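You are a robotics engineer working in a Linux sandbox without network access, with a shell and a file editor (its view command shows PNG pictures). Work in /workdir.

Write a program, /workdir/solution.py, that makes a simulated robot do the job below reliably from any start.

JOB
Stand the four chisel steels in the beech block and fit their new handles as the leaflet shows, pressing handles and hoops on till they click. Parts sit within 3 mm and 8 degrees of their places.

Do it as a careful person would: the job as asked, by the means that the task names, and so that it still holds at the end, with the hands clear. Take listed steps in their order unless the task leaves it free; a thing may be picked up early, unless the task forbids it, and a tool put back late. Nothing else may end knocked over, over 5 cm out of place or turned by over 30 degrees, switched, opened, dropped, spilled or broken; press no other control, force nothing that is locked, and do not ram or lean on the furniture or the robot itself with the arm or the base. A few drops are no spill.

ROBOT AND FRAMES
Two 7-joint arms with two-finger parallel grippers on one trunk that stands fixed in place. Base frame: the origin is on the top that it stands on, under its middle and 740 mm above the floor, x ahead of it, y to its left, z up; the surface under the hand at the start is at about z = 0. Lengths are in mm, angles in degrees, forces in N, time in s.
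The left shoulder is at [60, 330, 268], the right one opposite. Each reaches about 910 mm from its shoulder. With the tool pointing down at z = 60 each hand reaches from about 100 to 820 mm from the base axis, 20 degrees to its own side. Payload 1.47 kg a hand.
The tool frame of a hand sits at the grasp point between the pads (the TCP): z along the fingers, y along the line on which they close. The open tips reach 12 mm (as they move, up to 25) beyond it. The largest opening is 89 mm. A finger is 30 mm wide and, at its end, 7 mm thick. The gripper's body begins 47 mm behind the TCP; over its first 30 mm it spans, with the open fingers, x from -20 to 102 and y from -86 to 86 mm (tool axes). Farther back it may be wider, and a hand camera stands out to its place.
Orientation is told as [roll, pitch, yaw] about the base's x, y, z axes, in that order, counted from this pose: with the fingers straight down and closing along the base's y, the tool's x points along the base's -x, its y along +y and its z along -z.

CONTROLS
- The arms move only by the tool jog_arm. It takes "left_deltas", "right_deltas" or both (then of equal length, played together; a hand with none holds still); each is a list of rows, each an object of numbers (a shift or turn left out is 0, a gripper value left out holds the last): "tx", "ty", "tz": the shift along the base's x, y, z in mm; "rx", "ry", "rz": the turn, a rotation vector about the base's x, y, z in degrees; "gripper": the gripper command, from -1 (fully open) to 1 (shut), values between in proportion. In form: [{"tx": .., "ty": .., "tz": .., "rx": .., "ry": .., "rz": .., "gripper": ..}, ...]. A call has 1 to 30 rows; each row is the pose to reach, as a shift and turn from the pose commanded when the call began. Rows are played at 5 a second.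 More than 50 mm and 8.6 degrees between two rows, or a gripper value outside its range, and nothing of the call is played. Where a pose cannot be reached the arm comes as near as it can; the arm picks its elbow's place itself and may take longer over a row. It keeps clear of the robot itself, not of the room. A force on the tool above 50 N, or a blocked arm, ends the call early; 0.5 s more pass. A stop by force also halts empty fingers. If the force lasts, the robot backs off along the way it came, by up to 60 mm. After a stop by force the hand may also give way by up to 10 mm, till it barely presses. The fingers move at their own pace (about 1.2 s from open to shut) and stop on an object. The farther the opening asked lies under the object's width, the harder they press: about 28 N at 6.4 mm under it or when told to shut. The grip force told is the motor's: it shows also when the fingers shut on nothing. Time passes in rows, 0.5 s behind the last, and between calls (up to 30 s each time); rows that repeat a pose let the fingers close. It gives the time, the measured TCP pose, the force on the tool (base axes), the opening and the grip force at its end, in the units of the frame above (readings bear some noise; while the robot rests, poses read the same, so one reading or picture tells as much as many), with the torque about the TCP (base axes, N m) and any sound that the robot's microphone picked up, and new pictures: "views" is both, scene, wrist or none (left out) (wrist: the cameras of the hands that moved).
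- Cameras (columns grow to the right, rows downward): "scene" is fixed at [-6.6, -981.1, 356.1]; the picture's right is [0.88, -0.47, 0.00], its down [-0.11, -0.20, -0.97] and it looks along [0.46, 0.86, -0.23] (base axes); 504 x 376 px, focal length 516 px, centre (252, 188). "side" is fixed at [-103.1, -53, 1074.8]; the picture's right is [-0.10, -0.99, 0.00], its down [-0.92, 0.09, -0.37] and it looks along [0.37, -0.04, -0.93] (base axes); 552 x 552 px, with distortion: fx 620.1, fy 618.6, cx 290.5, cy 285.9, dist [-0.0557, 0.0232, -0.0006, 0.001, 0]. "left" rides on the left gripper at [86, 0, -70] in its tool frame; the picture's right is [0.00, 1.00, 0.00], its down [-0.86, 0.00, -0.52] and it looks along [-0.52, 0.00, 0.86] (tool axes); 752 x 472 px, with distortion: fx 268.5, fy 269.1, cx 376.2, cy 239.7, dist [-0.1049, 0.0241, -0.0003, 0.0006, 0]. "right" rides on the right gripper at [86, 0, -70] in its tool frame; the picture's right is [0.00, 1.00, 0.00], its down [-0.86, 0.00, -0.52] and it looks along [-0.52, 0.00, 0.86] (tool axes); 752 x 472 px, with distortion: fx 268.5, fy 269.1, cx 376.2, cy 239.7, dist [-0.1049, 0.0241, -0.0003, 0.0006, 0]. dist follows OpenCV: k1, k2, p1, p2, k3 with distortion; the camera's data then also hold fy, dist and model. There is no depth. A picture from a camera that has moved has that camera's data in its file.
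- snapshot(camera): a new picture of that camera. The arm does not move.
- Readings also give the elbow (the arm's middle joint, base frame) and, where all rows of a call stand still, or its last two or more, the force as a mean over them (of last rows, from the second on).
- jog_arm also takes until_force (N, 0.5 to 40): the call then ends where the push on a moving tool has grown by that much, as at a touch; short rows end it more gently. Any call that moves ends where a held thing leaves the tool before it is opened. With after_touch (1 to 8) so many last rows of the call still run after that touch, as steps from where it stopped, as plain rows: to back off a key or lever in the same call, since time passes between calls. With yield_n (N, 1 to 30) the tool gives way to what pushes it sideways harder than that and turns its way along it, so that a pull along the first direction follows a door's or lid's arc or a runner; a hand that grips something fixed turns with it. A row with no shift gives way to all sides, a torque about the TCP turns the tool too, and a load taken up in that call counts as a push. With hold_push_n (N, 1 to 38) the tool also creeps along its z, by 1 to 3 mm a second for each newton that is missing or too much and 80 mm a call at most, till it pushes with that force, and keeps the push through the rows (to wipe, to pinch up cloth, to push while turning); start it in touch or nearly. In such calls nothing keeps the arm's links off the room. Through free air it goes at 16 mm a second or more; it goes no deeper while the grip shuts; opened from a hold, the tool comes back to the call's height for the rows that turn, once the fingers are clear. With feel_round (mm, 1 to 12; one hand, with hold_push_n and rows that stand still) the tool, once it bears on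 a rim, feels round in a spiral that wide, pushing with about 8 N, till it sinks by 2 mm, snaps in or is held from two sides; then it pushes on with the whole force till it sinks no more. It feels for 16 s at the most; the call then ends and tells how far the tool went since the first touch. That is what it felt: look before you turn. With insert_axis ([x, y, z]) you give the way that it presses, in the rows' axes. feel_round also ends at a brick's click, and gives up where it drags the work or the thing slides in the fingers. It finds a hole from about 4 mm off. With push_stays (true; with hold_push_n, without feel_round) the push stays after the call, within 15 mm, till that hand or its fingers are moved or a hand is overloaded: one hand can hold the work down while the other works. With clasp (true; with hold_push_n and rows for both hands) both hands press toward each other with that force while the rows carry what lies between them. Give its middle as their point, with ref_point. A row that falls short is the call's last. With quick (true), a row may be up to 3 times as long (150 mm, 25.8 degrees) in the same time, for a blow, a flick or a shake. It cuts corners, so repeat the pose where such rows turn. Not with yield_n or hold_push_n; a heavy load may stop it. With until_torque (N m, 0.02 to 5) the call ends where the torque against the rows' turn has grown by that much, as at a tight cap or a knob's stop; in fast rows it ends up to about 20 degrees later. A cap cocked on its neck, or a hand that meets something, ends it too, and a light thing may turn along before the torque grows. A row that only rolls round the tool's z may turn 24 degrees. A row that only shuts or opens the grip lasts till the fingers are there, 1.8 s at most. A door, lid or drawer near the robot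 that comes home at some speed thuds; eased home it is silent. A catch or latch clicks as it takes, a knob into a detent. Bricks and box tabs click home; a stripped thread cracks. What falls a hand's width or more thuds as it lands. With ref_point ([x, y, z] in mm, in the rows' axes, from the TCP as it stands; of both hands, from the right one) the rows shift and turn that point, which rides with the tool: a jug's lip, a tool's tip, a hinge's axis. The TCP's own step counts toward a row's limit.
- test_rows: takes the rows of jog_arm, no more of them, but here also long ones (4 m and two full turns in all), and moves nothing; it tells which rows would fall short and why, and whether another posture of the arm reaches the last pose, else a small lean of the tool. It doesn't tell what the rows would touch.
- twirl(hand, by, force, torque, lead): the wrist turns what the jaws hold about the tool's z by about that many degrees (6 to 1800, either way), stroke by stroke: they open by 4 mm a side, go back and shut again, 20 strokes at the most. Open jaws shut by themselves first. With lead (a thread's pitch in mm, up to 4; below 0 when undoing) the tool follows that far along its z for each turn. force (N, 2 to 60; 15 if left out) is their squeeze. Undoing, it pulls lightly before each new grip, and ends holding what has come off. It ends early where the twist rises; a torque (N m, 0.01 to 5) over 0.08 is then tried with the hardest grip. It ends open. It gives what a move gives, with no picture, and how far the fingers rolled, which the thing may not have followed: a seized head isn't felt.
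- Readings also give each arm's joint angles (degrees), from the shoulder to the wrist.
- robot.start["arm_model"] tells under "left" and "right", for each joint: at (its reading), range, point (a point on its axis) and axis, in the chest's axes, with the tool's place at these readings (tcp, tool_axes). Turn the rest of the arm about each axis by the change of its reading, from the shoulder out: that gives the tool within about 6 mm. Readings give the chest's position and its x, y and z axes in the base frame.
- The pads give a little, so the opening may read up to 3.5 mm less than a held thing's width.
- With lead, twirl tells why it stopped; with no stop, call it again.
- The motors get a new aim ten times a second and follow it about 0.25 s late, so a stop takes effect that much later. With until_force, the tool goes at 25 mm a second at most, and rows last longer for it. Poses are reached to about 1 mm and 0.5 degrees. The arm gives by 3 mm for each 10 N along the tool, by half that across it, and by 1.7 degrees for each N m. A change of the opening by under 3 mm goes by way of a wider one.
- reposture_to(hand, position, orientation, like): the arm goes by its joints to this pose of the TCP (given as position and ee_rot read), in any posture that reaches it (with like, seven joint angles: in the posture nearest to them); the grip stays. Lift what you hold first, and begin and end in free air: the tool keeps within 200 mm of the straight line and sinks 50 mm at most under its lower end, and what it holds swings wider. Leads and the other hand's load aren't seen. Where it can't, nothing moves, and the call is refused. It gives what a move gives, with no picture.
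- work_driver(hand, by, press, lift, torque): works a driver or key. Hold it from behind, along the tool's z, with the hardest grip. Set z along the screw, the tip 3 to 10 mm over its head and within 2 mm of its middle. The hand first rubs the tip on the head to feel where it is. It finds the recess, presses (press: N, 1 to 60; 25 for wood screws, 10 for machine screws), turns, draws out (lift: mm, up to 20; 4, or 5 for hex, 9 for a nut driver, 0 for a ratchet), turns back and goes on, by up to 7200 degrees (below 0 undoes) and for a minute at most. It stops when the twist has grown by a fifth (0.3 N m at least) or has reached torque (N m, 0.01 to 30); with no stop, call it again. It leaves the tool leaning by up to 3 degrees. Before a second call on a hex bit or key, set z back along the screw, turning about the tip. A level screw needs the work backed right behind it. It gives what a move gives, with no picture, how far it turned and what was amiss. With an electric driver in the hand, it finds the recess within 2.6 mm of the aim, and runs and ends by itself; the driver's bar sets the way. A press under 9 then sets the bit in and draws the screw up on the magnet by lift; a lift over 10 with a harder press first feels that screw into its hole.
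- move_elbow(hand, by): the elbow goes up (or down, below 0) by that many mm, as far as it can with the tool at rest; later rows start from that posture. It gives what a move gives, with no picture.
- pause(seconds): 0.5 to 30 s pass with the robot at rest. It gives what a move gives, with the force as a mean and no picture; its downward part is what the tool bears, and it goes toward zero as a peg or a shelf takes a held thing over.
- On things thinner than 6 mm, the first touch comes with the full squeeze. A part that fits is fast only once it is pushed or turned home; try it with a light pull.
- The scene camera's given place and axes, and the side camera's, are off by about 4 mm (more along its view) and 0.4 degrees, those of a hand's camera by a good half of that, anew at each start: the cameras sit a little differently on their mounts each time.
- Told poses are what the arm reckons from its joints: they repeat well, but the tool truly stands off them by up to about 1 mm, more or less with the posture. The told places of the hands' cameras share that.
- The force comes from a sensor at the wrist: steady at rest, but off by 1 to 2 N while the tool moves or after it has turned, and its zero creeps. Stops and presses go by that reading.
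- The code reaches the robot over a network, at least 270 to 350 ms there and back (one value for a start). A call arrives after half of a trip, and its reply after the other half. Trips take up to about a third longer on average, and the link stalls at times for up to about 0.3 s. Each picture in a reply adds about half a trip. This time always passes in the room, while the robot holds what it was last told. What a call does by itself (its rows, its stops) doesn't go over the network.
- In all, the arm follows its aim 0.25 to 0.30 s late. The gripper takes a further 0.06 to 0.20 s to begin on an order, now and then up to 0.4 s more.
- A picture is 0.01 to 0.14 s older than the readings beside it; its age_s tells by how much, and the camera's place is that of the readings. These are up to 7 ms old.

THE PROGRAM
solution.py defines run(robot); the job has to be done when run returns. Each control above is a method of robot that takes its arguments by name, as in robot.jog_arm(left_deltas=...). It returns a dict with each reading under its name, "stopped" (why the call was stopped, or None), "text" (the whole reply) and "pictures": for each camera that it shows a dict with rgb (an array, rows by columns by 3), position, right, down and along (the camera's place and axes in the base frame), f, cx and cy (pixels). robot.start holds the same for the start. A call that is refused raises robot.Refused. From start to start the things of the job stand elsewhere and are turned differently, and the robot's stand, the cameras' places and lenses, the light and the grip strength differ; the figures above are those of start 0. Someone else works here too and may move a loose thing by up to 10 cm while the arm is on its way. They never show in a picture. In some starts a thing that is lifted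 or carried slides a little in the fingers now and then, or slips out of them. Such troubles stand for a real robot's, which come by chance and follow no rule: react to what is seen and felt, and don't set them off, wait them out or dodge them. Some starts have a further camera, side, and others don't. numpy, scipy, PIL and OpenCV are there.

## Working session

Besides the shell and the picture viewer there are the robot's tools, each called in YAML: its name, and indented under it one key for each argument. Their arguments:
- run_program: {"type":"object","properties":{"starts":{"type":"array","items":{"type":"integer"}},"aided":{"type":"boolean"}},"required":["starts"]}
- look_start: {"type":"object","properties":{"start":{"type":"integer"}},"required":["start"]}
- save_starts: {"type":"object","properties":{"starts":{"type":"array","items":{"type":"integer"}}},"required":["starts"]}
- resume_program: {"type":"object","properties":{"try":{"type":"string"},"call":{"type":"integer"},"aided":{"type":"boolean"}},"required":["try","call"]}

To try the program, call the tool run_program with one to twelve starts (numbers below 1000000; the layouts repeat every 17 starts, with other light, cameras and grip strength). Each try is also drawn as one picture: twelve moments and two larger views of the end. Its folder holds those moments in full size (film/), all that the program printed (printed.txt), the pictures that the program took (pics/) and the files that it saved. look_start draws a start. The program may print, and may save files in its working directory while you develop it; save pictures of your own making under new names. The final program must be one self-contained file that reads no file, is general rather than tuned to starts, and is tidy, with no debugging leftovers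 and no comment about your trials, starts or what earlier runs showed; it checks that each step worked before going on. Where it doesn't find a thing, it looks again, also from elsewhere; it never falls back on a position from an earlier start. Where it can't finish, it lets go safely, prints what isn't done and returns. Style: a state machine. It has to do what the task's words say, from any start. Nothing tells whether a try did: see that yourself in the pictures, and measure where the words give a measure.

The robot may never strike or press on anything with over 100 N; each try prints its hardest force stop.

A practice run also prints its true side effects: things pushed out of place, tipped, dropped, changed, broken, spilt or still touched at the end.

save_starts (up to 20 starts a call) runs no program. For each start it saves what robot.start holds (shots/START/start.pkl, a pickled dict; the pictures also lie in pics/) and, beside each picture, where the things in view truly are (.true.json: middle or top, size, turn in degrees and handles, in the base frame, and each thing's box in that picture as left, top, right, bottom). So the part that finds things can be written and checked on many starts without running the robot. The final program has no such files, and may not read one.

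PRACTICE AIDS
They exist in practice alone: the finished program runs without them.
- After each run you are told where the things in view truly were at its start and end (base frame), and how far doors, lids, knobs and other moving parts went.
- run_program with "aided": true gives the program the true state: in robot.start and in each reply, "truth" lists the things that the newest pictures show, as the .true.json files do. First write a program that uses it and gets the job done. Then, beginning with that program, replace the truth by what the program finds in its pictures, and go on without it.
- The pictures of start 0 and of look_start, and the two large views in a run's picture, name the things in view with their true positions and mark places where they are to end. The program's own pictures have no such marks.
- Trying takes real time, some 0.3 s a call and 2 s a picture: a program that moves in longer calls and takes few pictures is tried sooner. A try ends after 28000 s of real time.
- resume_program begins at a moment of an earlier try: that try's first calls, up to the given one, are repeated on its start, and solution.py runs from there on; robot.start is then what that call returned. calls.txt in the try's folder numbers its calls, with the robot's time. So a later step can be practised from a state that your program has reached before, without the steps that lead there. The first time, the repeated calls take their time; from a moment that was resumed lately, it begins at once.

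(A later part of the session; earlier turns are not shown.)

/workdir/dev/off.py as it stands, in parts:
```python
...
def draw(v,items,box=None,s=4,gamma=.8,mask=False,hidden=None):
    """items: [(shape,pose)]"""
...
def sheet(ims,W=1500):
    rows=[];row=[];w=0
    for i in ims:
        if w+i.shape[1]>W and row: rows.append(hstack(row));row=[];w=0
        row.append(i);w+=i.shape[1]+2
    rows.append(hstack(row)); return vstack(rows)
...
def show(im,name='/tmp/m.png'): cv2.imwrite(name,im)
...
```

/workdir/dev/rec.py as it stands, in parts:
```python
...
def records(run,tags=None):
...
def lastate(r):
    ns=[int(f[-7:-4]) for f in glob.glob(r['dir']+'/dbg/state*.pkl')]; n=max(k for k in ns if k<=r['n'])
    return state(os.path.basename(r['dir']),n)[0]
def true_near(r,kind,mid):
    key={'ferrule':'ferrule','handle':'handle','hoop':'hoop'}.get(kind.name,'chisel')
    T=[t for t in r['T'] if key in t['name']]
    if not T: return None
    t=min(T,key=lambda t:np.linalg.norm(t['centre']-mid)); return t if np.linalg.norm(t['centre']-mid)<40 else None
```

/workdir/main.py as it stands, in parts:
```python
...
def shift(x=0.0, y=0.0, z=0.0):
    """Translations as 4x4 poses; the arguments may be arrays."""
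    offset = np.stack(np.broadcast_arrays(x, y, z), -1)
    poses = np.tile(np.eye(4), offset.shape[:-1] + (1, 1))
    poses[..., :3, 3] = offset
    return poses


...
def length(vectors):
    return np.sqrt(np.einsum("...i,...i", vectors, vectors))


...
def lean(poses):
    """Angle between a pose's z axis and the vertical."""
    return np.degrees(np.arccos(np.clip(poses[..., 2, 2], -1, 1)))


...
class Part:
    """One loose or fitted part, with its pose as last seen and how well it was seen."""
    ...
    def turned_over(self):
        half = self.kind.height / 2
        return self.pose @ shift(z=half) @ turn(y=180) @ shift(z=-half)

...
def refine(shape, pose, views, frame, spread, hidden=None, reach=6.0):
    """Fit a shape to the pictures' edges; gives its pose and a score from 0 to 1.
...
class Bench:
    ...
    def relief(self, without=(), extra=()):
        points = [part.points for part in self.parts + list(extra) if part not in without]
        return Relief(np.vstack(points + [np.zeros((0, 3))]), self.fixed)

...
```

View /tmp/m.png

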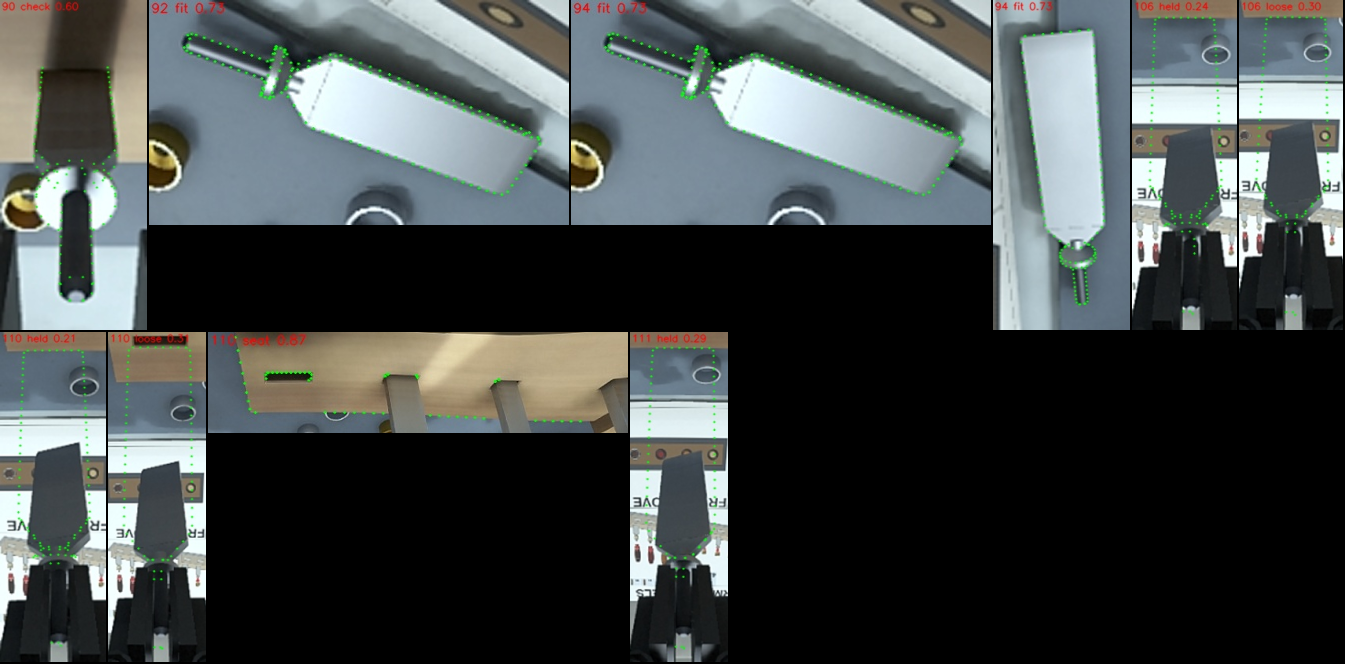

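```bash
cd /workdir/dev; cat > t_ori.py <<'E'
from rec import *
ims=[]
for run in sys.argv[2:]:
  for r in records(run,['orient']):
    K=r['K']
    if K.name!=sys.argv[1]: continue
    P=Part(K,r['pose']); t=true_near(r,K,P.middle); B=lastate(r); B.parts=[q for q in B.parts if length(q.middle-P.middle)>14]; rel=B.relief()
    if abs(lean(P.pose)-t['tilt'])>90: P.pose=P.turned_over()
    Q=Part(K,P.turned_over()); V=r['V']; B.fit(P,V,rel); B.fit(Q,V,rel)
    sc=lambda p:[round(float(refine(K.shape,p.pose,[v],shift(*p.middle),[.3,.3,.1,.01,.01,.01],rel.hides,1)[1]),2) for v in V]
    print(run,r['n'],t['tilt'],'%.2f %.2f'%(P.score,Q.score),sc(P),sc(Q),'%.0f %.0f'%(lean(P.pose),lean(Q.pose)),['%.0f/%.0f'%(length(v.eye-P.middle),np.degrees(np.arccos((v.eye-P.middle)[2]/length(v.eye-P.middle)))) for v in V])
    if t['tilt']>170 or P.score-Q.score<.12:
        ims+=[draw(V[-1],[(K.shape,p.pose)],s=4) for p in (P,Q)]
show(sheet(ims,1400))
E
python t_ori.py hoop 018_start3 018_start5 020_start51 020_start57 020_start64 020_start65
```

```text
018_start3 477 0 0.74 0.48 [0.67, 0.7] [0.55, 0.38] 0 180 ['252/28', '116/48']
018_start3 512 0 0.75 0.56 [0.69, 0.71] [0.6, 0.49] 0 174 ['250/27', '116/34']
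018_start3 546 0 0.64 0.47 [0.64, 0.56] [0.59, 0.34] 0 180 ['262/26', '115/47']
018_start3 581 180 0.72 0.61 [0.67, 0.67] [0.67, 0.54] 180 0 ['263/27', '115/48']
018_start3 603 90 0.60 0.49 [0.52, 0.61, 0.57] [0.49, 0.4, 0.54] 88 89 ['244/28', '116/48', '115/47']
018_start3 623 0 0.65 0.52 [0.64, 0.61] [0.59, 0.44] 0 180 ['251/27', '115/35']
018_start3 642 0 0.74 0.53 [0.67, 0.7] [0.61, 0.41] 0 180 ['252/28', '116/48']
018_start5 497 0 0.67 0.53 [0.7, 0.6] [0.5, 0.48] 0 180 ['263/35', '119/49']
018_start5 516 0 0.77 0.55 [0.66, 0.75] [0.66, 0.41] 0 180 ['256/28', '119/49']
018_start5 535 0 0.75 0.54 [0.57, 0.77] [0.47, 0.51] 0 180 ['289/36', '119/49']
018_start5 554 0 0.64 0.52 [0.69, 0.54] [0.61, 0.42] 0 180 ['256/28', '118/49']
020_start51 414 0 0.74 0.55 [0.7, 0.68] [0.63, 0.46] 0 180 ['253/27', '116/46']
020_start51 433 0 0.71 0.58 [0.71, 0.64] [0.66, 0.46] 0 180 ['253/27', '115/46']
020_start51 453 0 0.72 0.57 [0.65, 0.68] [0.62, 0.45] 0 180 ['255/27', '136/38']
020_start51 479 38 0.65 0.50 [0.61, 0.66] [0.48, 0.48] 37 143 ['257/27', '115/21']
020_start51 498 0 0.76 0.54 [0.62, 0.75] [0.59, 0.5] 0 180 ['253/27', '116/46']
020_start57 327 0 0.80 0.60 [0.68, 0.79] [0.56, 0.54] 0 180 ['257/28', '140/50']
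020_start57 346 0 0.72 0.50 [0.6, 0.71] [0.55, 0.42] 0 180 ['257/28', '121/48']
020_start57 365 0 0.78 0.58 [0.76, 0.72] [0.66, 0.45] 0 180 ['257/28', '121/48']
020_start57 384 180 0.63 0.63 [0.58, 0.57] [0.61, 0.56] 180 0 ['264/34', '142/61']
020_start64 388 0 0.69 0.51 [0.63, 0.64] [0.62, 0.39] 0 180 ['261/28', '124/48']
020_start64 414 0 0.69 0.53 [0.63, 0.64] [0.58, 0.45] 0 180 ['261/28', '124/48']
020_start64 433 0 0.73 0.56 [0.66, 0.68] [0.66, 0.44] 0 180 ['260/28', '124/48']
020_start64 455 39 0.60 0.36 [0.62, 0.55] [0.31, 0.36] 40 141 ['264/28', '131/2']
020_start64 483 0 0.65 0.46 [0.57, 0.62] [0.57, 0.36] 0 180 ['262/28', '124/48']
020_start65 336 0 0.75 0.58 [0.73, 0.67] [0.68, 0.47] 0 180 ['257/28', '119/48']
020_start65 356 0 0.73 0.52 [0.69, 0.66] [0.58, 0.43] 0 180 ['266/26', '130/42']
020_start65 381 0 0.72 0.50 [0.64, 0.68] [0.54, 0.39] 0 180 ['263/34', '139/63']
020_start65 401 0 0.77 0.57 [0.74, 0.7] [0.66, 0.47] 0 174 ['256/27', '145/38']
```

View /tmp/m.png

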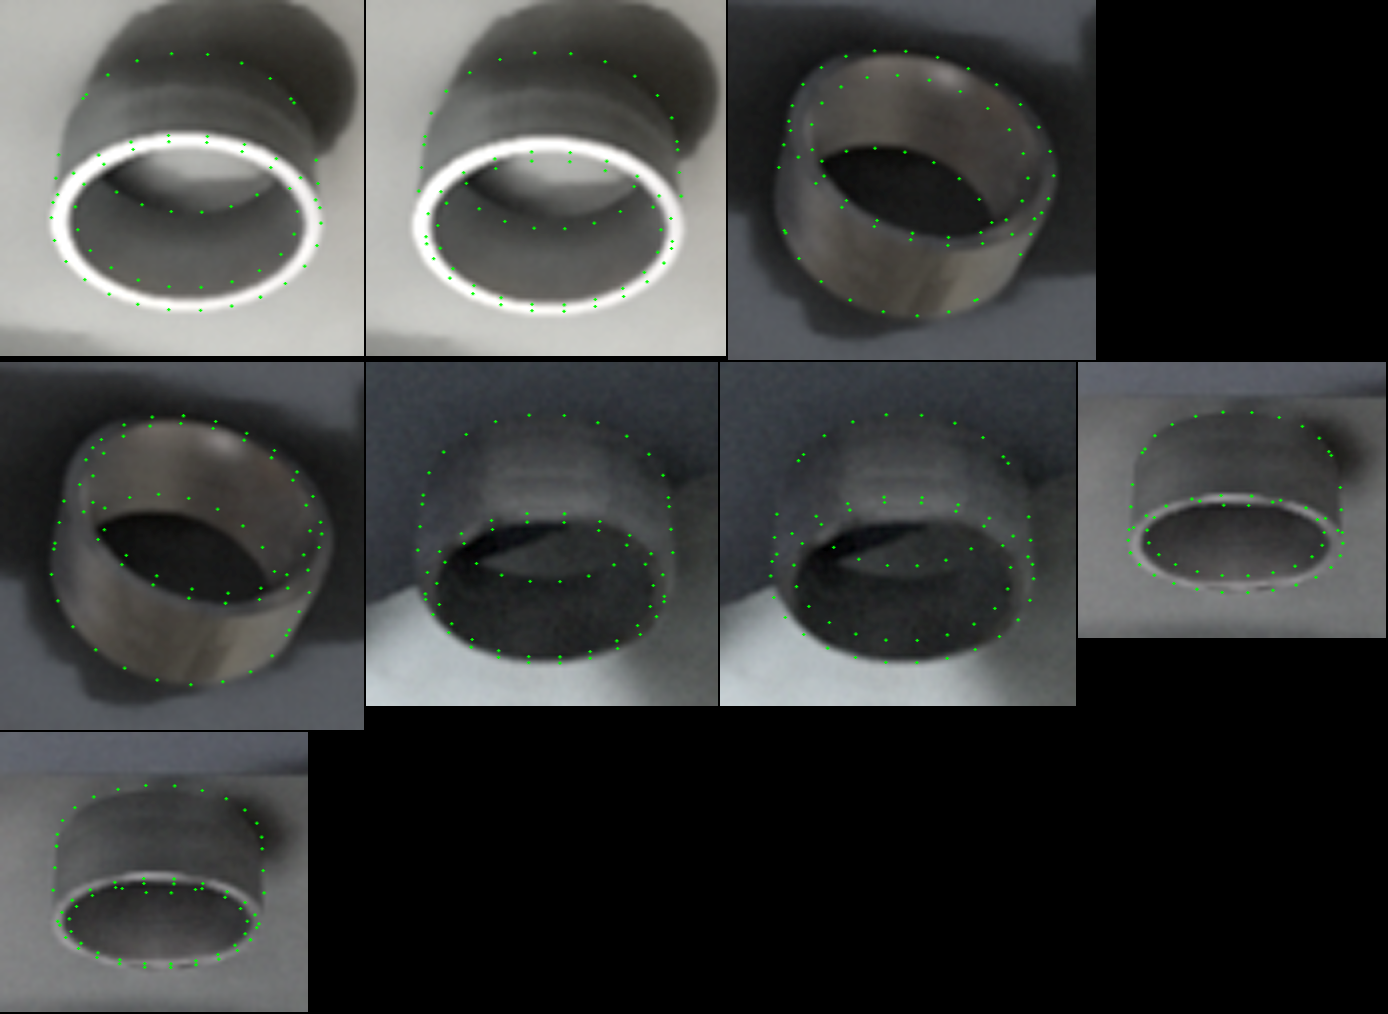

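```bash
cd /workdir; wc -l src/*.py; ls runs | tail -20; cat dev/build.sh; cat dev/wrapper.py
```

```text
   103 src/a_head.py
   135 src/b_shapes.py
   155 src/c_dims.py
   246 src/d_view.py
   156 src/e_arm.py
   456 src/f_bench.py
   148 src/g_mover.py
   279 src/h_plan.py
   395 src/i_job.py
  2073 total
015_start1
015_start4
016_start0
016_start1
016_start13
016_start16
016_start19
016_start3
016_start5
016_start6
017_start0
018_start3
018_start5
019_start3
020_start51
020_start52
020_start57
020_start60
020_start64
020_start65
#!/bin/bash
cd /workdir; cat src/[a-z]_*.py > main.py
import sys; sys.path.insert(0,'/workdir'); sys.path.insert(0,'/workdir/dev')
import main, hooks
def run(robot):
    S,log,done=hooks.install(main)
    try: main.run(robot)
    except S['Abort']: print('ABORTED')
    finally: done()
```

```bash
cd /workdir; cat src/a_head.py src/b_shapes.py src/c_dims.py
```

```text
"""Stand four chisel steels in the beech block and fit their ferrules, handles and hoops.

Things are found by matching edge models to the pictures of the two wrist cameras.
Grasps and paths are planned over a height map of the bench, and a state machine
(class Job) moves one part at a time.  Lengths are in mm, angles in degrees.
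"""
import collections
import contextlib
import functools
import itertools

import cv2
import numpy as np
from scipy.spatial.transform import Rotation

# ---------------------------------------------------------------- poses

UP = np.array([0.0, 0.0, 1.0])
POINTING_DOWN = np.diag([-1.0, 1.0, -1.0, 1.0])


def shift(x=0.0, y=0.0, z=0.0):
    """Translations as 4x4 poses; the arguments may be arrays."""
    offset = np.stack(np.broadcast_arrays(x, y, z), -1)
    poses = np.tile(np.eye(4), offset.shape[:-1] + (1, 1))
    poses[..., :3, 3] = offset
    return poses


def turn(x=0.0, y=0.0, z=0.0):
    """Turns by a rotation vector as 4x4 poses; the arguments may be arrays."""
    vector = np.stack(np.broadcast_arrays(x, y, z), -1)
    poses = np.tile(np.eye(4), vector.shape[:-1] + (1, 1))
    matrices = Rotation.from_rotvec(vector.reshape(-1, 3), degrees=True).as_matrix()
    poses[..., :3, :3] = matrices.reshape(vector.shape[:-1] + (3, 3))
    return poses


def raised(poses, height):
    return shift(z=height) @ poses


def rotation_vector(poses):
    matrices = poses[..., :3, :3]
    vectors = Rotation.from_matrix(matrices.reshape(-1, 3, 3)).as_rotvec(degrees=True)
    return vectors.reshape(matrices.shape[:-1])


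def inverse(poses):
    return np.linalg.inv(poses)


def rotated(poses, vectors):
    return vectors @ np.swapaxes(poses[..., :3, :3], -1, -2)


def placed(poses, points):
    return rotated(poses, points) + poses[..., None, :3, 3]


def origin(poses):
    return poses[..., :3, 3]


def length(vectors):
    return np.sqrt(np.einsum("...i,...i", vectors, vectors))


def heading(vectors):
    return np.degrees(np.arctan2(vectors[..., 1], vectors[..., 0]))


def lean(poses):
    """Angle between a pose's z axis and the vertical."""
    return np.degrees(np.arccos(np.clip(poses[..., 2, 2], -1, 1)))


def aligned(pose, target):
    """A pose brought onto a target's place and axis by the least turn."""
    axis = np.cross(pose[:3, 2], target[:3, 2])
    swing = turn(*np.degrees(np.arcsin(length(axis))) * axis / max(length(axis), 1e-9))
    return shift(*origin(target)) @ swing @ shift(*-origin(pose)) @ pose


def wrapped(angle):
    return (angle + 180) % 360 - 180


def grid(*axes):
    """All combinations of the given values, one a row."""
    return np.array(list(itertools.product(*axes)), float)


def spaced(low, high, step):
    return np.linspace(low, high, int(np.ceil(abs(high - low) / step)) + 1)


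def box_points(xs, ys, zs, step):
    """Points on the faces of a box."""
    points = grid(*(spaced(*span, step) for span in (xs, ys, zs)))
    on_face = (points == points.min(0)) | (points == points.max(0))
    return points[on_face.any(1)]


# ---------------------------------------------------------------- shapes

class Turned:
    """Edges of a body of revolution about z: its rims and its outline.

    profile: (radius, height) corners, running up the outside and down the inside.
    rims: {index of a corner: how plainly its rim shows}.
    """

    def __init__(self, profile, rims, step):
        self.profile = np.array(profile, float)
        rows = []
        for index, weight in rims.items():
            radius, height = self.profile[index]
            count = 2 * max(4, round(np.pi * radius / step))
            rows += [(radius, height, 0, 2 * np.pi * (k + 0.5) / count, 0,
                      weight * 2 * np.pi * radius / count) for k in range(count)]
        for (r0, h0), (r1, h1) in zip(self.profile, self.profile[1:]):
            if h1 - h0 > 1.5:
                count = max(1, round((h1 - h0) / step))
                rows += [(r0 + (r1 - r0) * t, h0 + (h1 - h0) * t, (r1 - r0) / (h1 - h0), 0, side,
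                          (h1 - h0) / count)
                         for t in (np.arange(count) + 0.5) / count for side in (-1, 1)]
        self.radius, self.height, self.slope, self.angle, self.side, self.weight = np.array(rows).T
        self.shows = self._visibility()

    def _locate(self, off_axis, above):
        cosine = (self.radius + self.slope * above) / np.maximum(off_axis, 1e-6)
        angle = np.where(self.side == 0, self.angle, self.side * np.arccos(np.clip(cosine, -1, 1)))
        return angle, (self.side == 0) | (np.abs(cosine) < 0.95)

    def _visibility(self):
        """Whether the body hides each sample, for lines of sight 0, 3, .. 180 degrees off z."""
        size = self.profile.max() + 15
        solid = np.zeros((int(10 * size) + 40,) * 2, np.uint8)
        cv2.fillPoly(solid, [np.round(10 * self.profile + 20).astype(np.int32)], 1)
        solid[:, :20] = solid[:, 20:21]
        solid = cv2.erode(solid, np.ones((5, 5), np.uint8))
        reach = np.geomspace(0.5, size, 90)[:, None]
        table = []
        for polar in np.radians(np.arange(0, 181, 3)):
            angle, _ = self._locate(1e4 * np.sin(polar), 1e4 * np.cos(polar))
            radius = np.hypot(self.radius * np.cos(angle) + reach * np.sin(polar),
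                              self.radius * np.sin(angle))
            cells = 10 * np.array([self.height + reach * np.cos(polar), radius]) + 20
            table.append(~solid[tuple(np.clip(cells, 0, len(solid) - 1).astype(int))].any(0))
        return np.array(table)

    def edges(self, eyes):
        off_axis, above = length(eyes[:, :2])[:, None], eyes[:, 2:] - self.height
        angle, exists = self._locate(off_axis, above)
        polar = np.degrees(np.arctan2(np.abs(off_axis - self.radius * np.cos(angle)), above))
        shows = exists & self.shows[np.round(polar / 3).astype(int), np.arange(len(self.radius))]
        angle = angle + np.radians(heading(eyes))[:, None]
        cos, sin, one = np.cos(angle), np.sin(angle), np.ones_like(angle)
        points = np.stack([self.radius * cos, self.radius * sin, self.height * one], -1)
        along = np.where(self.side[:, None] == 0, np.stack([-sin, cos, 0 * one], -1),
                         np.stack([self.slope * cos, self.slope * sin, one], -1))
        return points, along * (self.weight * shows)[..., None]

    def surface(self):
        rings = []
        for low, high in zip(self.profile, np.roll(self.profile, -1, 0)):
            for t in spaced(0, 1, 2 / max(length(high - low), 2))[:-1]:
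                radius, height = low + t * (high - low)
                angle = np.linspace(0, 2 * np.pi, 4 * int(radius) + 4, endpoint=False)
                rings.append(np.c_[radius * np.cos(angle), radius * np.sin(angle), 0 * angle + height])
        return np.vstack(rings)


class Faceted:
    """Edges of a convex solid given by two matching polygons, its lower and its upper face.

    creases: how plainly an edge between two visible faces shows.
    """

    def __init__(self, lower, upper, step, creases=1.0):
        self.lower, self.upper = np.array(lower, float), np.array(upper, float)
        self.creases = creases
        centre = (self.lower + self.upper).mean(0) / 2

        def outward(a, b, c):
            normal = np.cross(b - a, c - a)
            return normal * np.sign(normal @ (a - centre))

        count = len(self.lower)
        sides = [outward(self.lower[k], self.lower[(k + 1) % count], self.upper[k]) for k in range(count)]
        lines = [(self.lower[k], self.upper[k], sides[k - 1], sides[k]) for k in range(count)]
        for face in (self.lower, self.upper):
            lines += [(face[k], face[(k + 1) % count], outward(*face[:3]), sides[k]) for k in range(count)]
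        rows = []
        for a, b, first, second in lines:
            count = round(length(b - a) / step)
            rows += [(a + (b - a) * (k + 0.5) / count, (b - a) / count, first, second) for k in range(count)]
        self.points, self.along, self.first, self.second = np.swapaxes(rows, 0, 1)

    def edges(self, eyes):
        sight = eyes[:, None] - self.points
        facing = sum(((sight * normal).sum(-1) > 0).astype(int) for normal in (self.first, self.second))
        weight = np.array([0.0, 1.0, self.creases])[facing]
        return np.broadcast_to(self.points, sight.shape), self.along * weight[..., None]

    def surface(self):
        points = []
        for face in (self.lower, self.upper):
            middle = face.mean(0)
            for a, b in zip(face, np.roll(face, -1, 0)):
                rim = a + np.outer(spaced(0, 1, 1.4 / length(b - a)), b - a)
                steps = spaced(0, 1, 1.4 / length(np.cross(middle - a, b - a)) * length(b - a))
                points.append((rim + steps[:, None, None] * (middle - rim)).reshape(-1, 3))
        return np.vstack(points)


def box(xs, ys, zs, step):
    corners = [(xs[0], ys[0]), (xs[1], ys[0]), (xs[1], ys[1]), (xs[0], ys[1])]
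    return Faceted(*([(x, y, z) for x, y in corners] for z in zs), step)


class Shape:
    """A rigid thing made of pieces, each lifted along z by some amount."""

    def __init__(self, *pieces):
        self.pieces = [piece if isinstance(piece, tuple) else (piece, 0.0) for piece in pieces]
        self.centre = self.edges(np.full((1, 3), 500.0))[0].mean(1)

    def edges(self, eyes):
        """Edge points and their weighted directions, seen from eyes given in the shape's frame."""
        parts = [piece.edges(eyes - lift * UP) for piece, lift in self.pieces]
        points = [part[0] + lift * UP for part, (_, lift) in zip(parts, self.pieces)]
        return np.concatenate(points, 1), np.concatenate([part[1] for part in parts], 1)

    def surface(self):
        return np.vstack([piece.surface() + lift * UP for piece, lift in self.pieces])


BOARD_TOP, BLOCK_TOP, SLOT_FOOT, RACK_TOP, RACK_FOOT = 12.0, 70.0, 28.0, 54.0, 16.0
BLADE_WIDTHS = (10, 16, 22, 30)
SLOT_Y = (117, 39, -39, -117)
RACK_SLOTS = ((135, 235), (55, 315), (135, 315), (55, 235))


def slot(y, width):
    return box((-3, 3), (y - width / 2 - 0.6, y + width / 2 + 0.6), (BLOCK_TOP - 1.1, BLOCK_TOP - 1), 3)


BLOCK = Shape(box((-32, 32), (-148, 148), (18, BLOCK_TOP), 8), box((-47.5, 47.5), (-157.5, 157.5), (12, 18), 12),
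              *map(slot, SLOT_Y, BLADE_WIDTHS))
BOARD = Shape(box((-120, 180), (-390, 390), (0, BOARD_TOP), 14),
              box((41, 69), (205, 345), (BOARD_TOP, RACK_TOP), 8),
              box((121, 149), (205, 345), (BOARD_TOP, RACK_TOP), 8))

HANDLE_BODY = Turned([(0, 0), (9.4, 0), (9.4, 14.4), (11.9, 14.4), (13.9, 23.5), (12.7, 32), (14.4, 46),
                      (15.3, 57), (15.8, 68), (15.3, 85), (13.6, 100), (11.2, 100), (11.2, 112),
                      (9.8, 114.5), (0, 114.5)], {1: 1, 3: 0.5, 10: 1, 11: 1, 13: 1}, 4)
HOOP_BODY = Turned([(12.8, 0), (13.8, 0), (13.8, 10), (12.7, 12.6), (11.5, 12.6), (11.5, 1.5)],
                   {1: 1, 3: 0.7, 4: 1, 5: 0.5}, 3.5)
FERRULE_BODY = Turned([(3.9, 0), (11.5, 0), (11.5, 16), (10, 16), (10, 1.5), (3.9, 1.5)],
                      {1: 1, 2: 1, 3: 1, 4: 0.4, 5: 1}, 3)
SHANK = Turned([(0, 104), (4.5, 104), (9.4, 108.7), (9.4, 112), (3.3, 112), (3.3, 141.5), (1.3, 144),
                (0, 144)], {2: 0.7, 3: 1, 5: 0.5}, 3)


def blade(width):
    side = np.array([(2.5, 4.5, 104), (2.5, width / 2, 91), (2.5, width / 2, 8), (0.3, width / 2, 0)])
    face = np.vstack([side, side[::-1] * (1, -1, 1)])
    return Faceted(face * (-1, 1, 1), face, 4, creases=0.3)


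def circle(radius, height):
    return placed(turn(z=np.arange(0, 360, 15)), np.array([[radius, 0, height]]))[:, 0]


FERRULE_MARKS = [(circle(10.7, 16), circle(8.5, 16), (0, 0, 1)), (circle(5.4, 0), circle(2.4, 0), (0, 0, -1))]


class Kind:
    """A sort of part: its shape, how it rests, where it is held and where it belongs.

    lying: its lean when it lies on a level surface.
    warmth: the range in which the log of its red over its blue lies.
    holds: (from height, to height, width, whether round) of the stretches that the pads may bear on.
    seat: the height of its foot over the steel's foot when it is fitted.
    entry: how far above its seat it first meets what it goes on or in.
    marks: what tells which way round it is, if its outline doesn't: points on either side of an edge,
        and the way that the face with that edge looks.
    """

    def __init__(self, name, shape, lying, warmth, holds, seat, entry, size=None, clicks=False, marks=()):
        self.name, self.shape, self.lying, self.warmth = name, shape, lying, warmth
        self.holds, self.seat, self.entry, self.size, self.clicks = holds, seat, entry, size, clicks
        self.marks, self.is_steel = marks, size is not None
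        self.points = shape.surface()
        self.height = self.points[:, 2].max()
        self.radius = length(self.points[:, :2]).max()
        self.is_ring = self.height < 20
        if self.is_ring:
            self.level, self.leaning = self.attitudes([0, 40, lying]), self.attitudes([20, 65])
        else:
            self.level = self.attitudes([lying - 7, lying, lying + 7] + [0] * (not self.is_steel))
            self.leaning = self.attitudes(lying + np.outer((-1, 1), np.arange(14, 64, 8)).ravel())

    def has_warmth(self, warmth):
        return (self.warmth[0] < warmth) & (warmth < self.warmth[1])

    def attitudes(self, tilts):
        """Poses with the middle over the origin and the lowest point at height 0, and points along their undersides."""
        poses, undersides = [], []
        for tilt in tilts:
            pose = turn(y=tilt) @ shift(z=-self.height / 2)
            pose = raised(pose, -placed(pose, self.points)[:, 2].min())
            points = placed(pose, self.points) * (1, 0, 1)
            stations = np.linspace(points[:, 0].min(), points[:, 0].max(), 12)[:, None]
            lowest = (points[:, 2] + 3 * np.abs(points[:, 0] - stations)).argmin(1)
            spins = turn(z=np.arange(0, 360, 30 if self.is_ring else 7.5) if tilt else [0])
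            poses.append(spins @ pose)
            undersides.append(placed(spins, points[lowest]))
        return np.concatenate(poses), np.concatenate(undersides)


STEELS = [Kind(f"{width} mm steel", Shape(blade(width), SHANK), 86, (-9, 0.3),
               [(115, 141, 6.6, True), (55, 90, width, False)], 0, BLOCK_TOP - SLOT_FOOT, size)
          for size, width in enumerate(BLADE_WIDTHS)]
FERRULE = Kind("ferrule", Shape(FERRULE_BODY), 90, (0.2, 9), [(0, 16, 23, True)], 112, 32, marks=FERRULE_MARKS)
HANDLE = Kind("handle", Shape(HANDLE_BODY), 88, (0.03, 9), [(60, 80, 31.6, True)], 114, 30, clicks=True)
HOOP = Kind("hoop", Shape(HOOP_BODY), 90, (-9, 0.2), [(0, 10, 27.6, True)], 214, 14.5, clicks=True)


def build(size):
    """The kinds of part that make up one chisel, in the leaflet's order."""
    return [STEELS[size], FERRULE, HANDLE, HOOP]


class Part:
    """One loose or fitted part, with its pose as last seen and how well it was seen."""

    def __init__(self, kind, pose, score=0.0):
        self.kind, self.pose, self.score = kind, pose, score
        self.size = kind.size
        self.colour = np.zeros(3)
        self.fitted, self.failures, self.parkings, self.conviction = False, 0, 0, 0.0

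    @property
    def middle(self):
        return placed(self.pose, self.kind.height / 2 * UP[None])[0]

    @property
    def points(self):
        return placed(self.pose, self.kind.points)

    @property
    def upright(self):
        return lean(self.pose) < 8

    def meets(self, other):
        """Whether the two would take up the same room."""
        if length(self.middle - other.middle) > (self.kind.height + other.kind.height) / 2 + 15:
            return False
        local = placed(inverse(other.pose), self.points[::5])
        inside = (length(local[:, :2]) < other.kind.radius - 2) & (local[:, 2] > 0) & (local[:, 2] < other.kind.height)
        return inside.mean() > 0.12 or length(self.middle - other.middle) < 12

    def turned_over(self):
        half = self.kind.height / 2
        return self.pose @ shift(z=half) @ turn(y=180) @ shift(z=-half)

    def open_ends(self):
        """The ways in which those of its ends look that can be seen from above."""
        return [normal for normal in (self.pose[:3, 2], -self.pose[:3, 2]) if normal[2] > -0.3]

    def merit(self, views, hidden):
        """How well some pictures bear out that it is this way round."""
        total = 0.0 if self.kind.marks else self.score
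        for view, (here, there, normal) in itertools.product(views, self.kind.marks):
            pairs = placed(self.pose, np.array([here, there]))
            sight = view.eye - pairs[0].mean(0)
            facing = rotated(self.pose, np.array(normal)) @ sight / length(sight)
            shown = view.sees(pairs[0]) & ~hidden(pairs[0], view.eye)
            if facing > 0.3 and shown.mean() > 0.5:
                levels = LOG_LEVELS[sample(view.rgb, view.project(pairs[:, shown]))]
                contrast = np.median(np.abs(levels[0] - levels[1]).mean(1))
                total += facing * (140 / length(sight)) ** 2 * (min(contrast, 0.4) - 0.07)
        return total

    def read_colour(self, views, hidden):
        """Note its median log colour in the pictures that show it."""
        points = self.points[::7]
        levels = [LOG_LEVELS[sample(view.rgb, view.project(points))][view.sees(points) & ~hidden(points, view.eye)]
                  for view in views]
        self.colour = np.median(np.vstack(levels + [np.zeros(3)]), axis=0)
```

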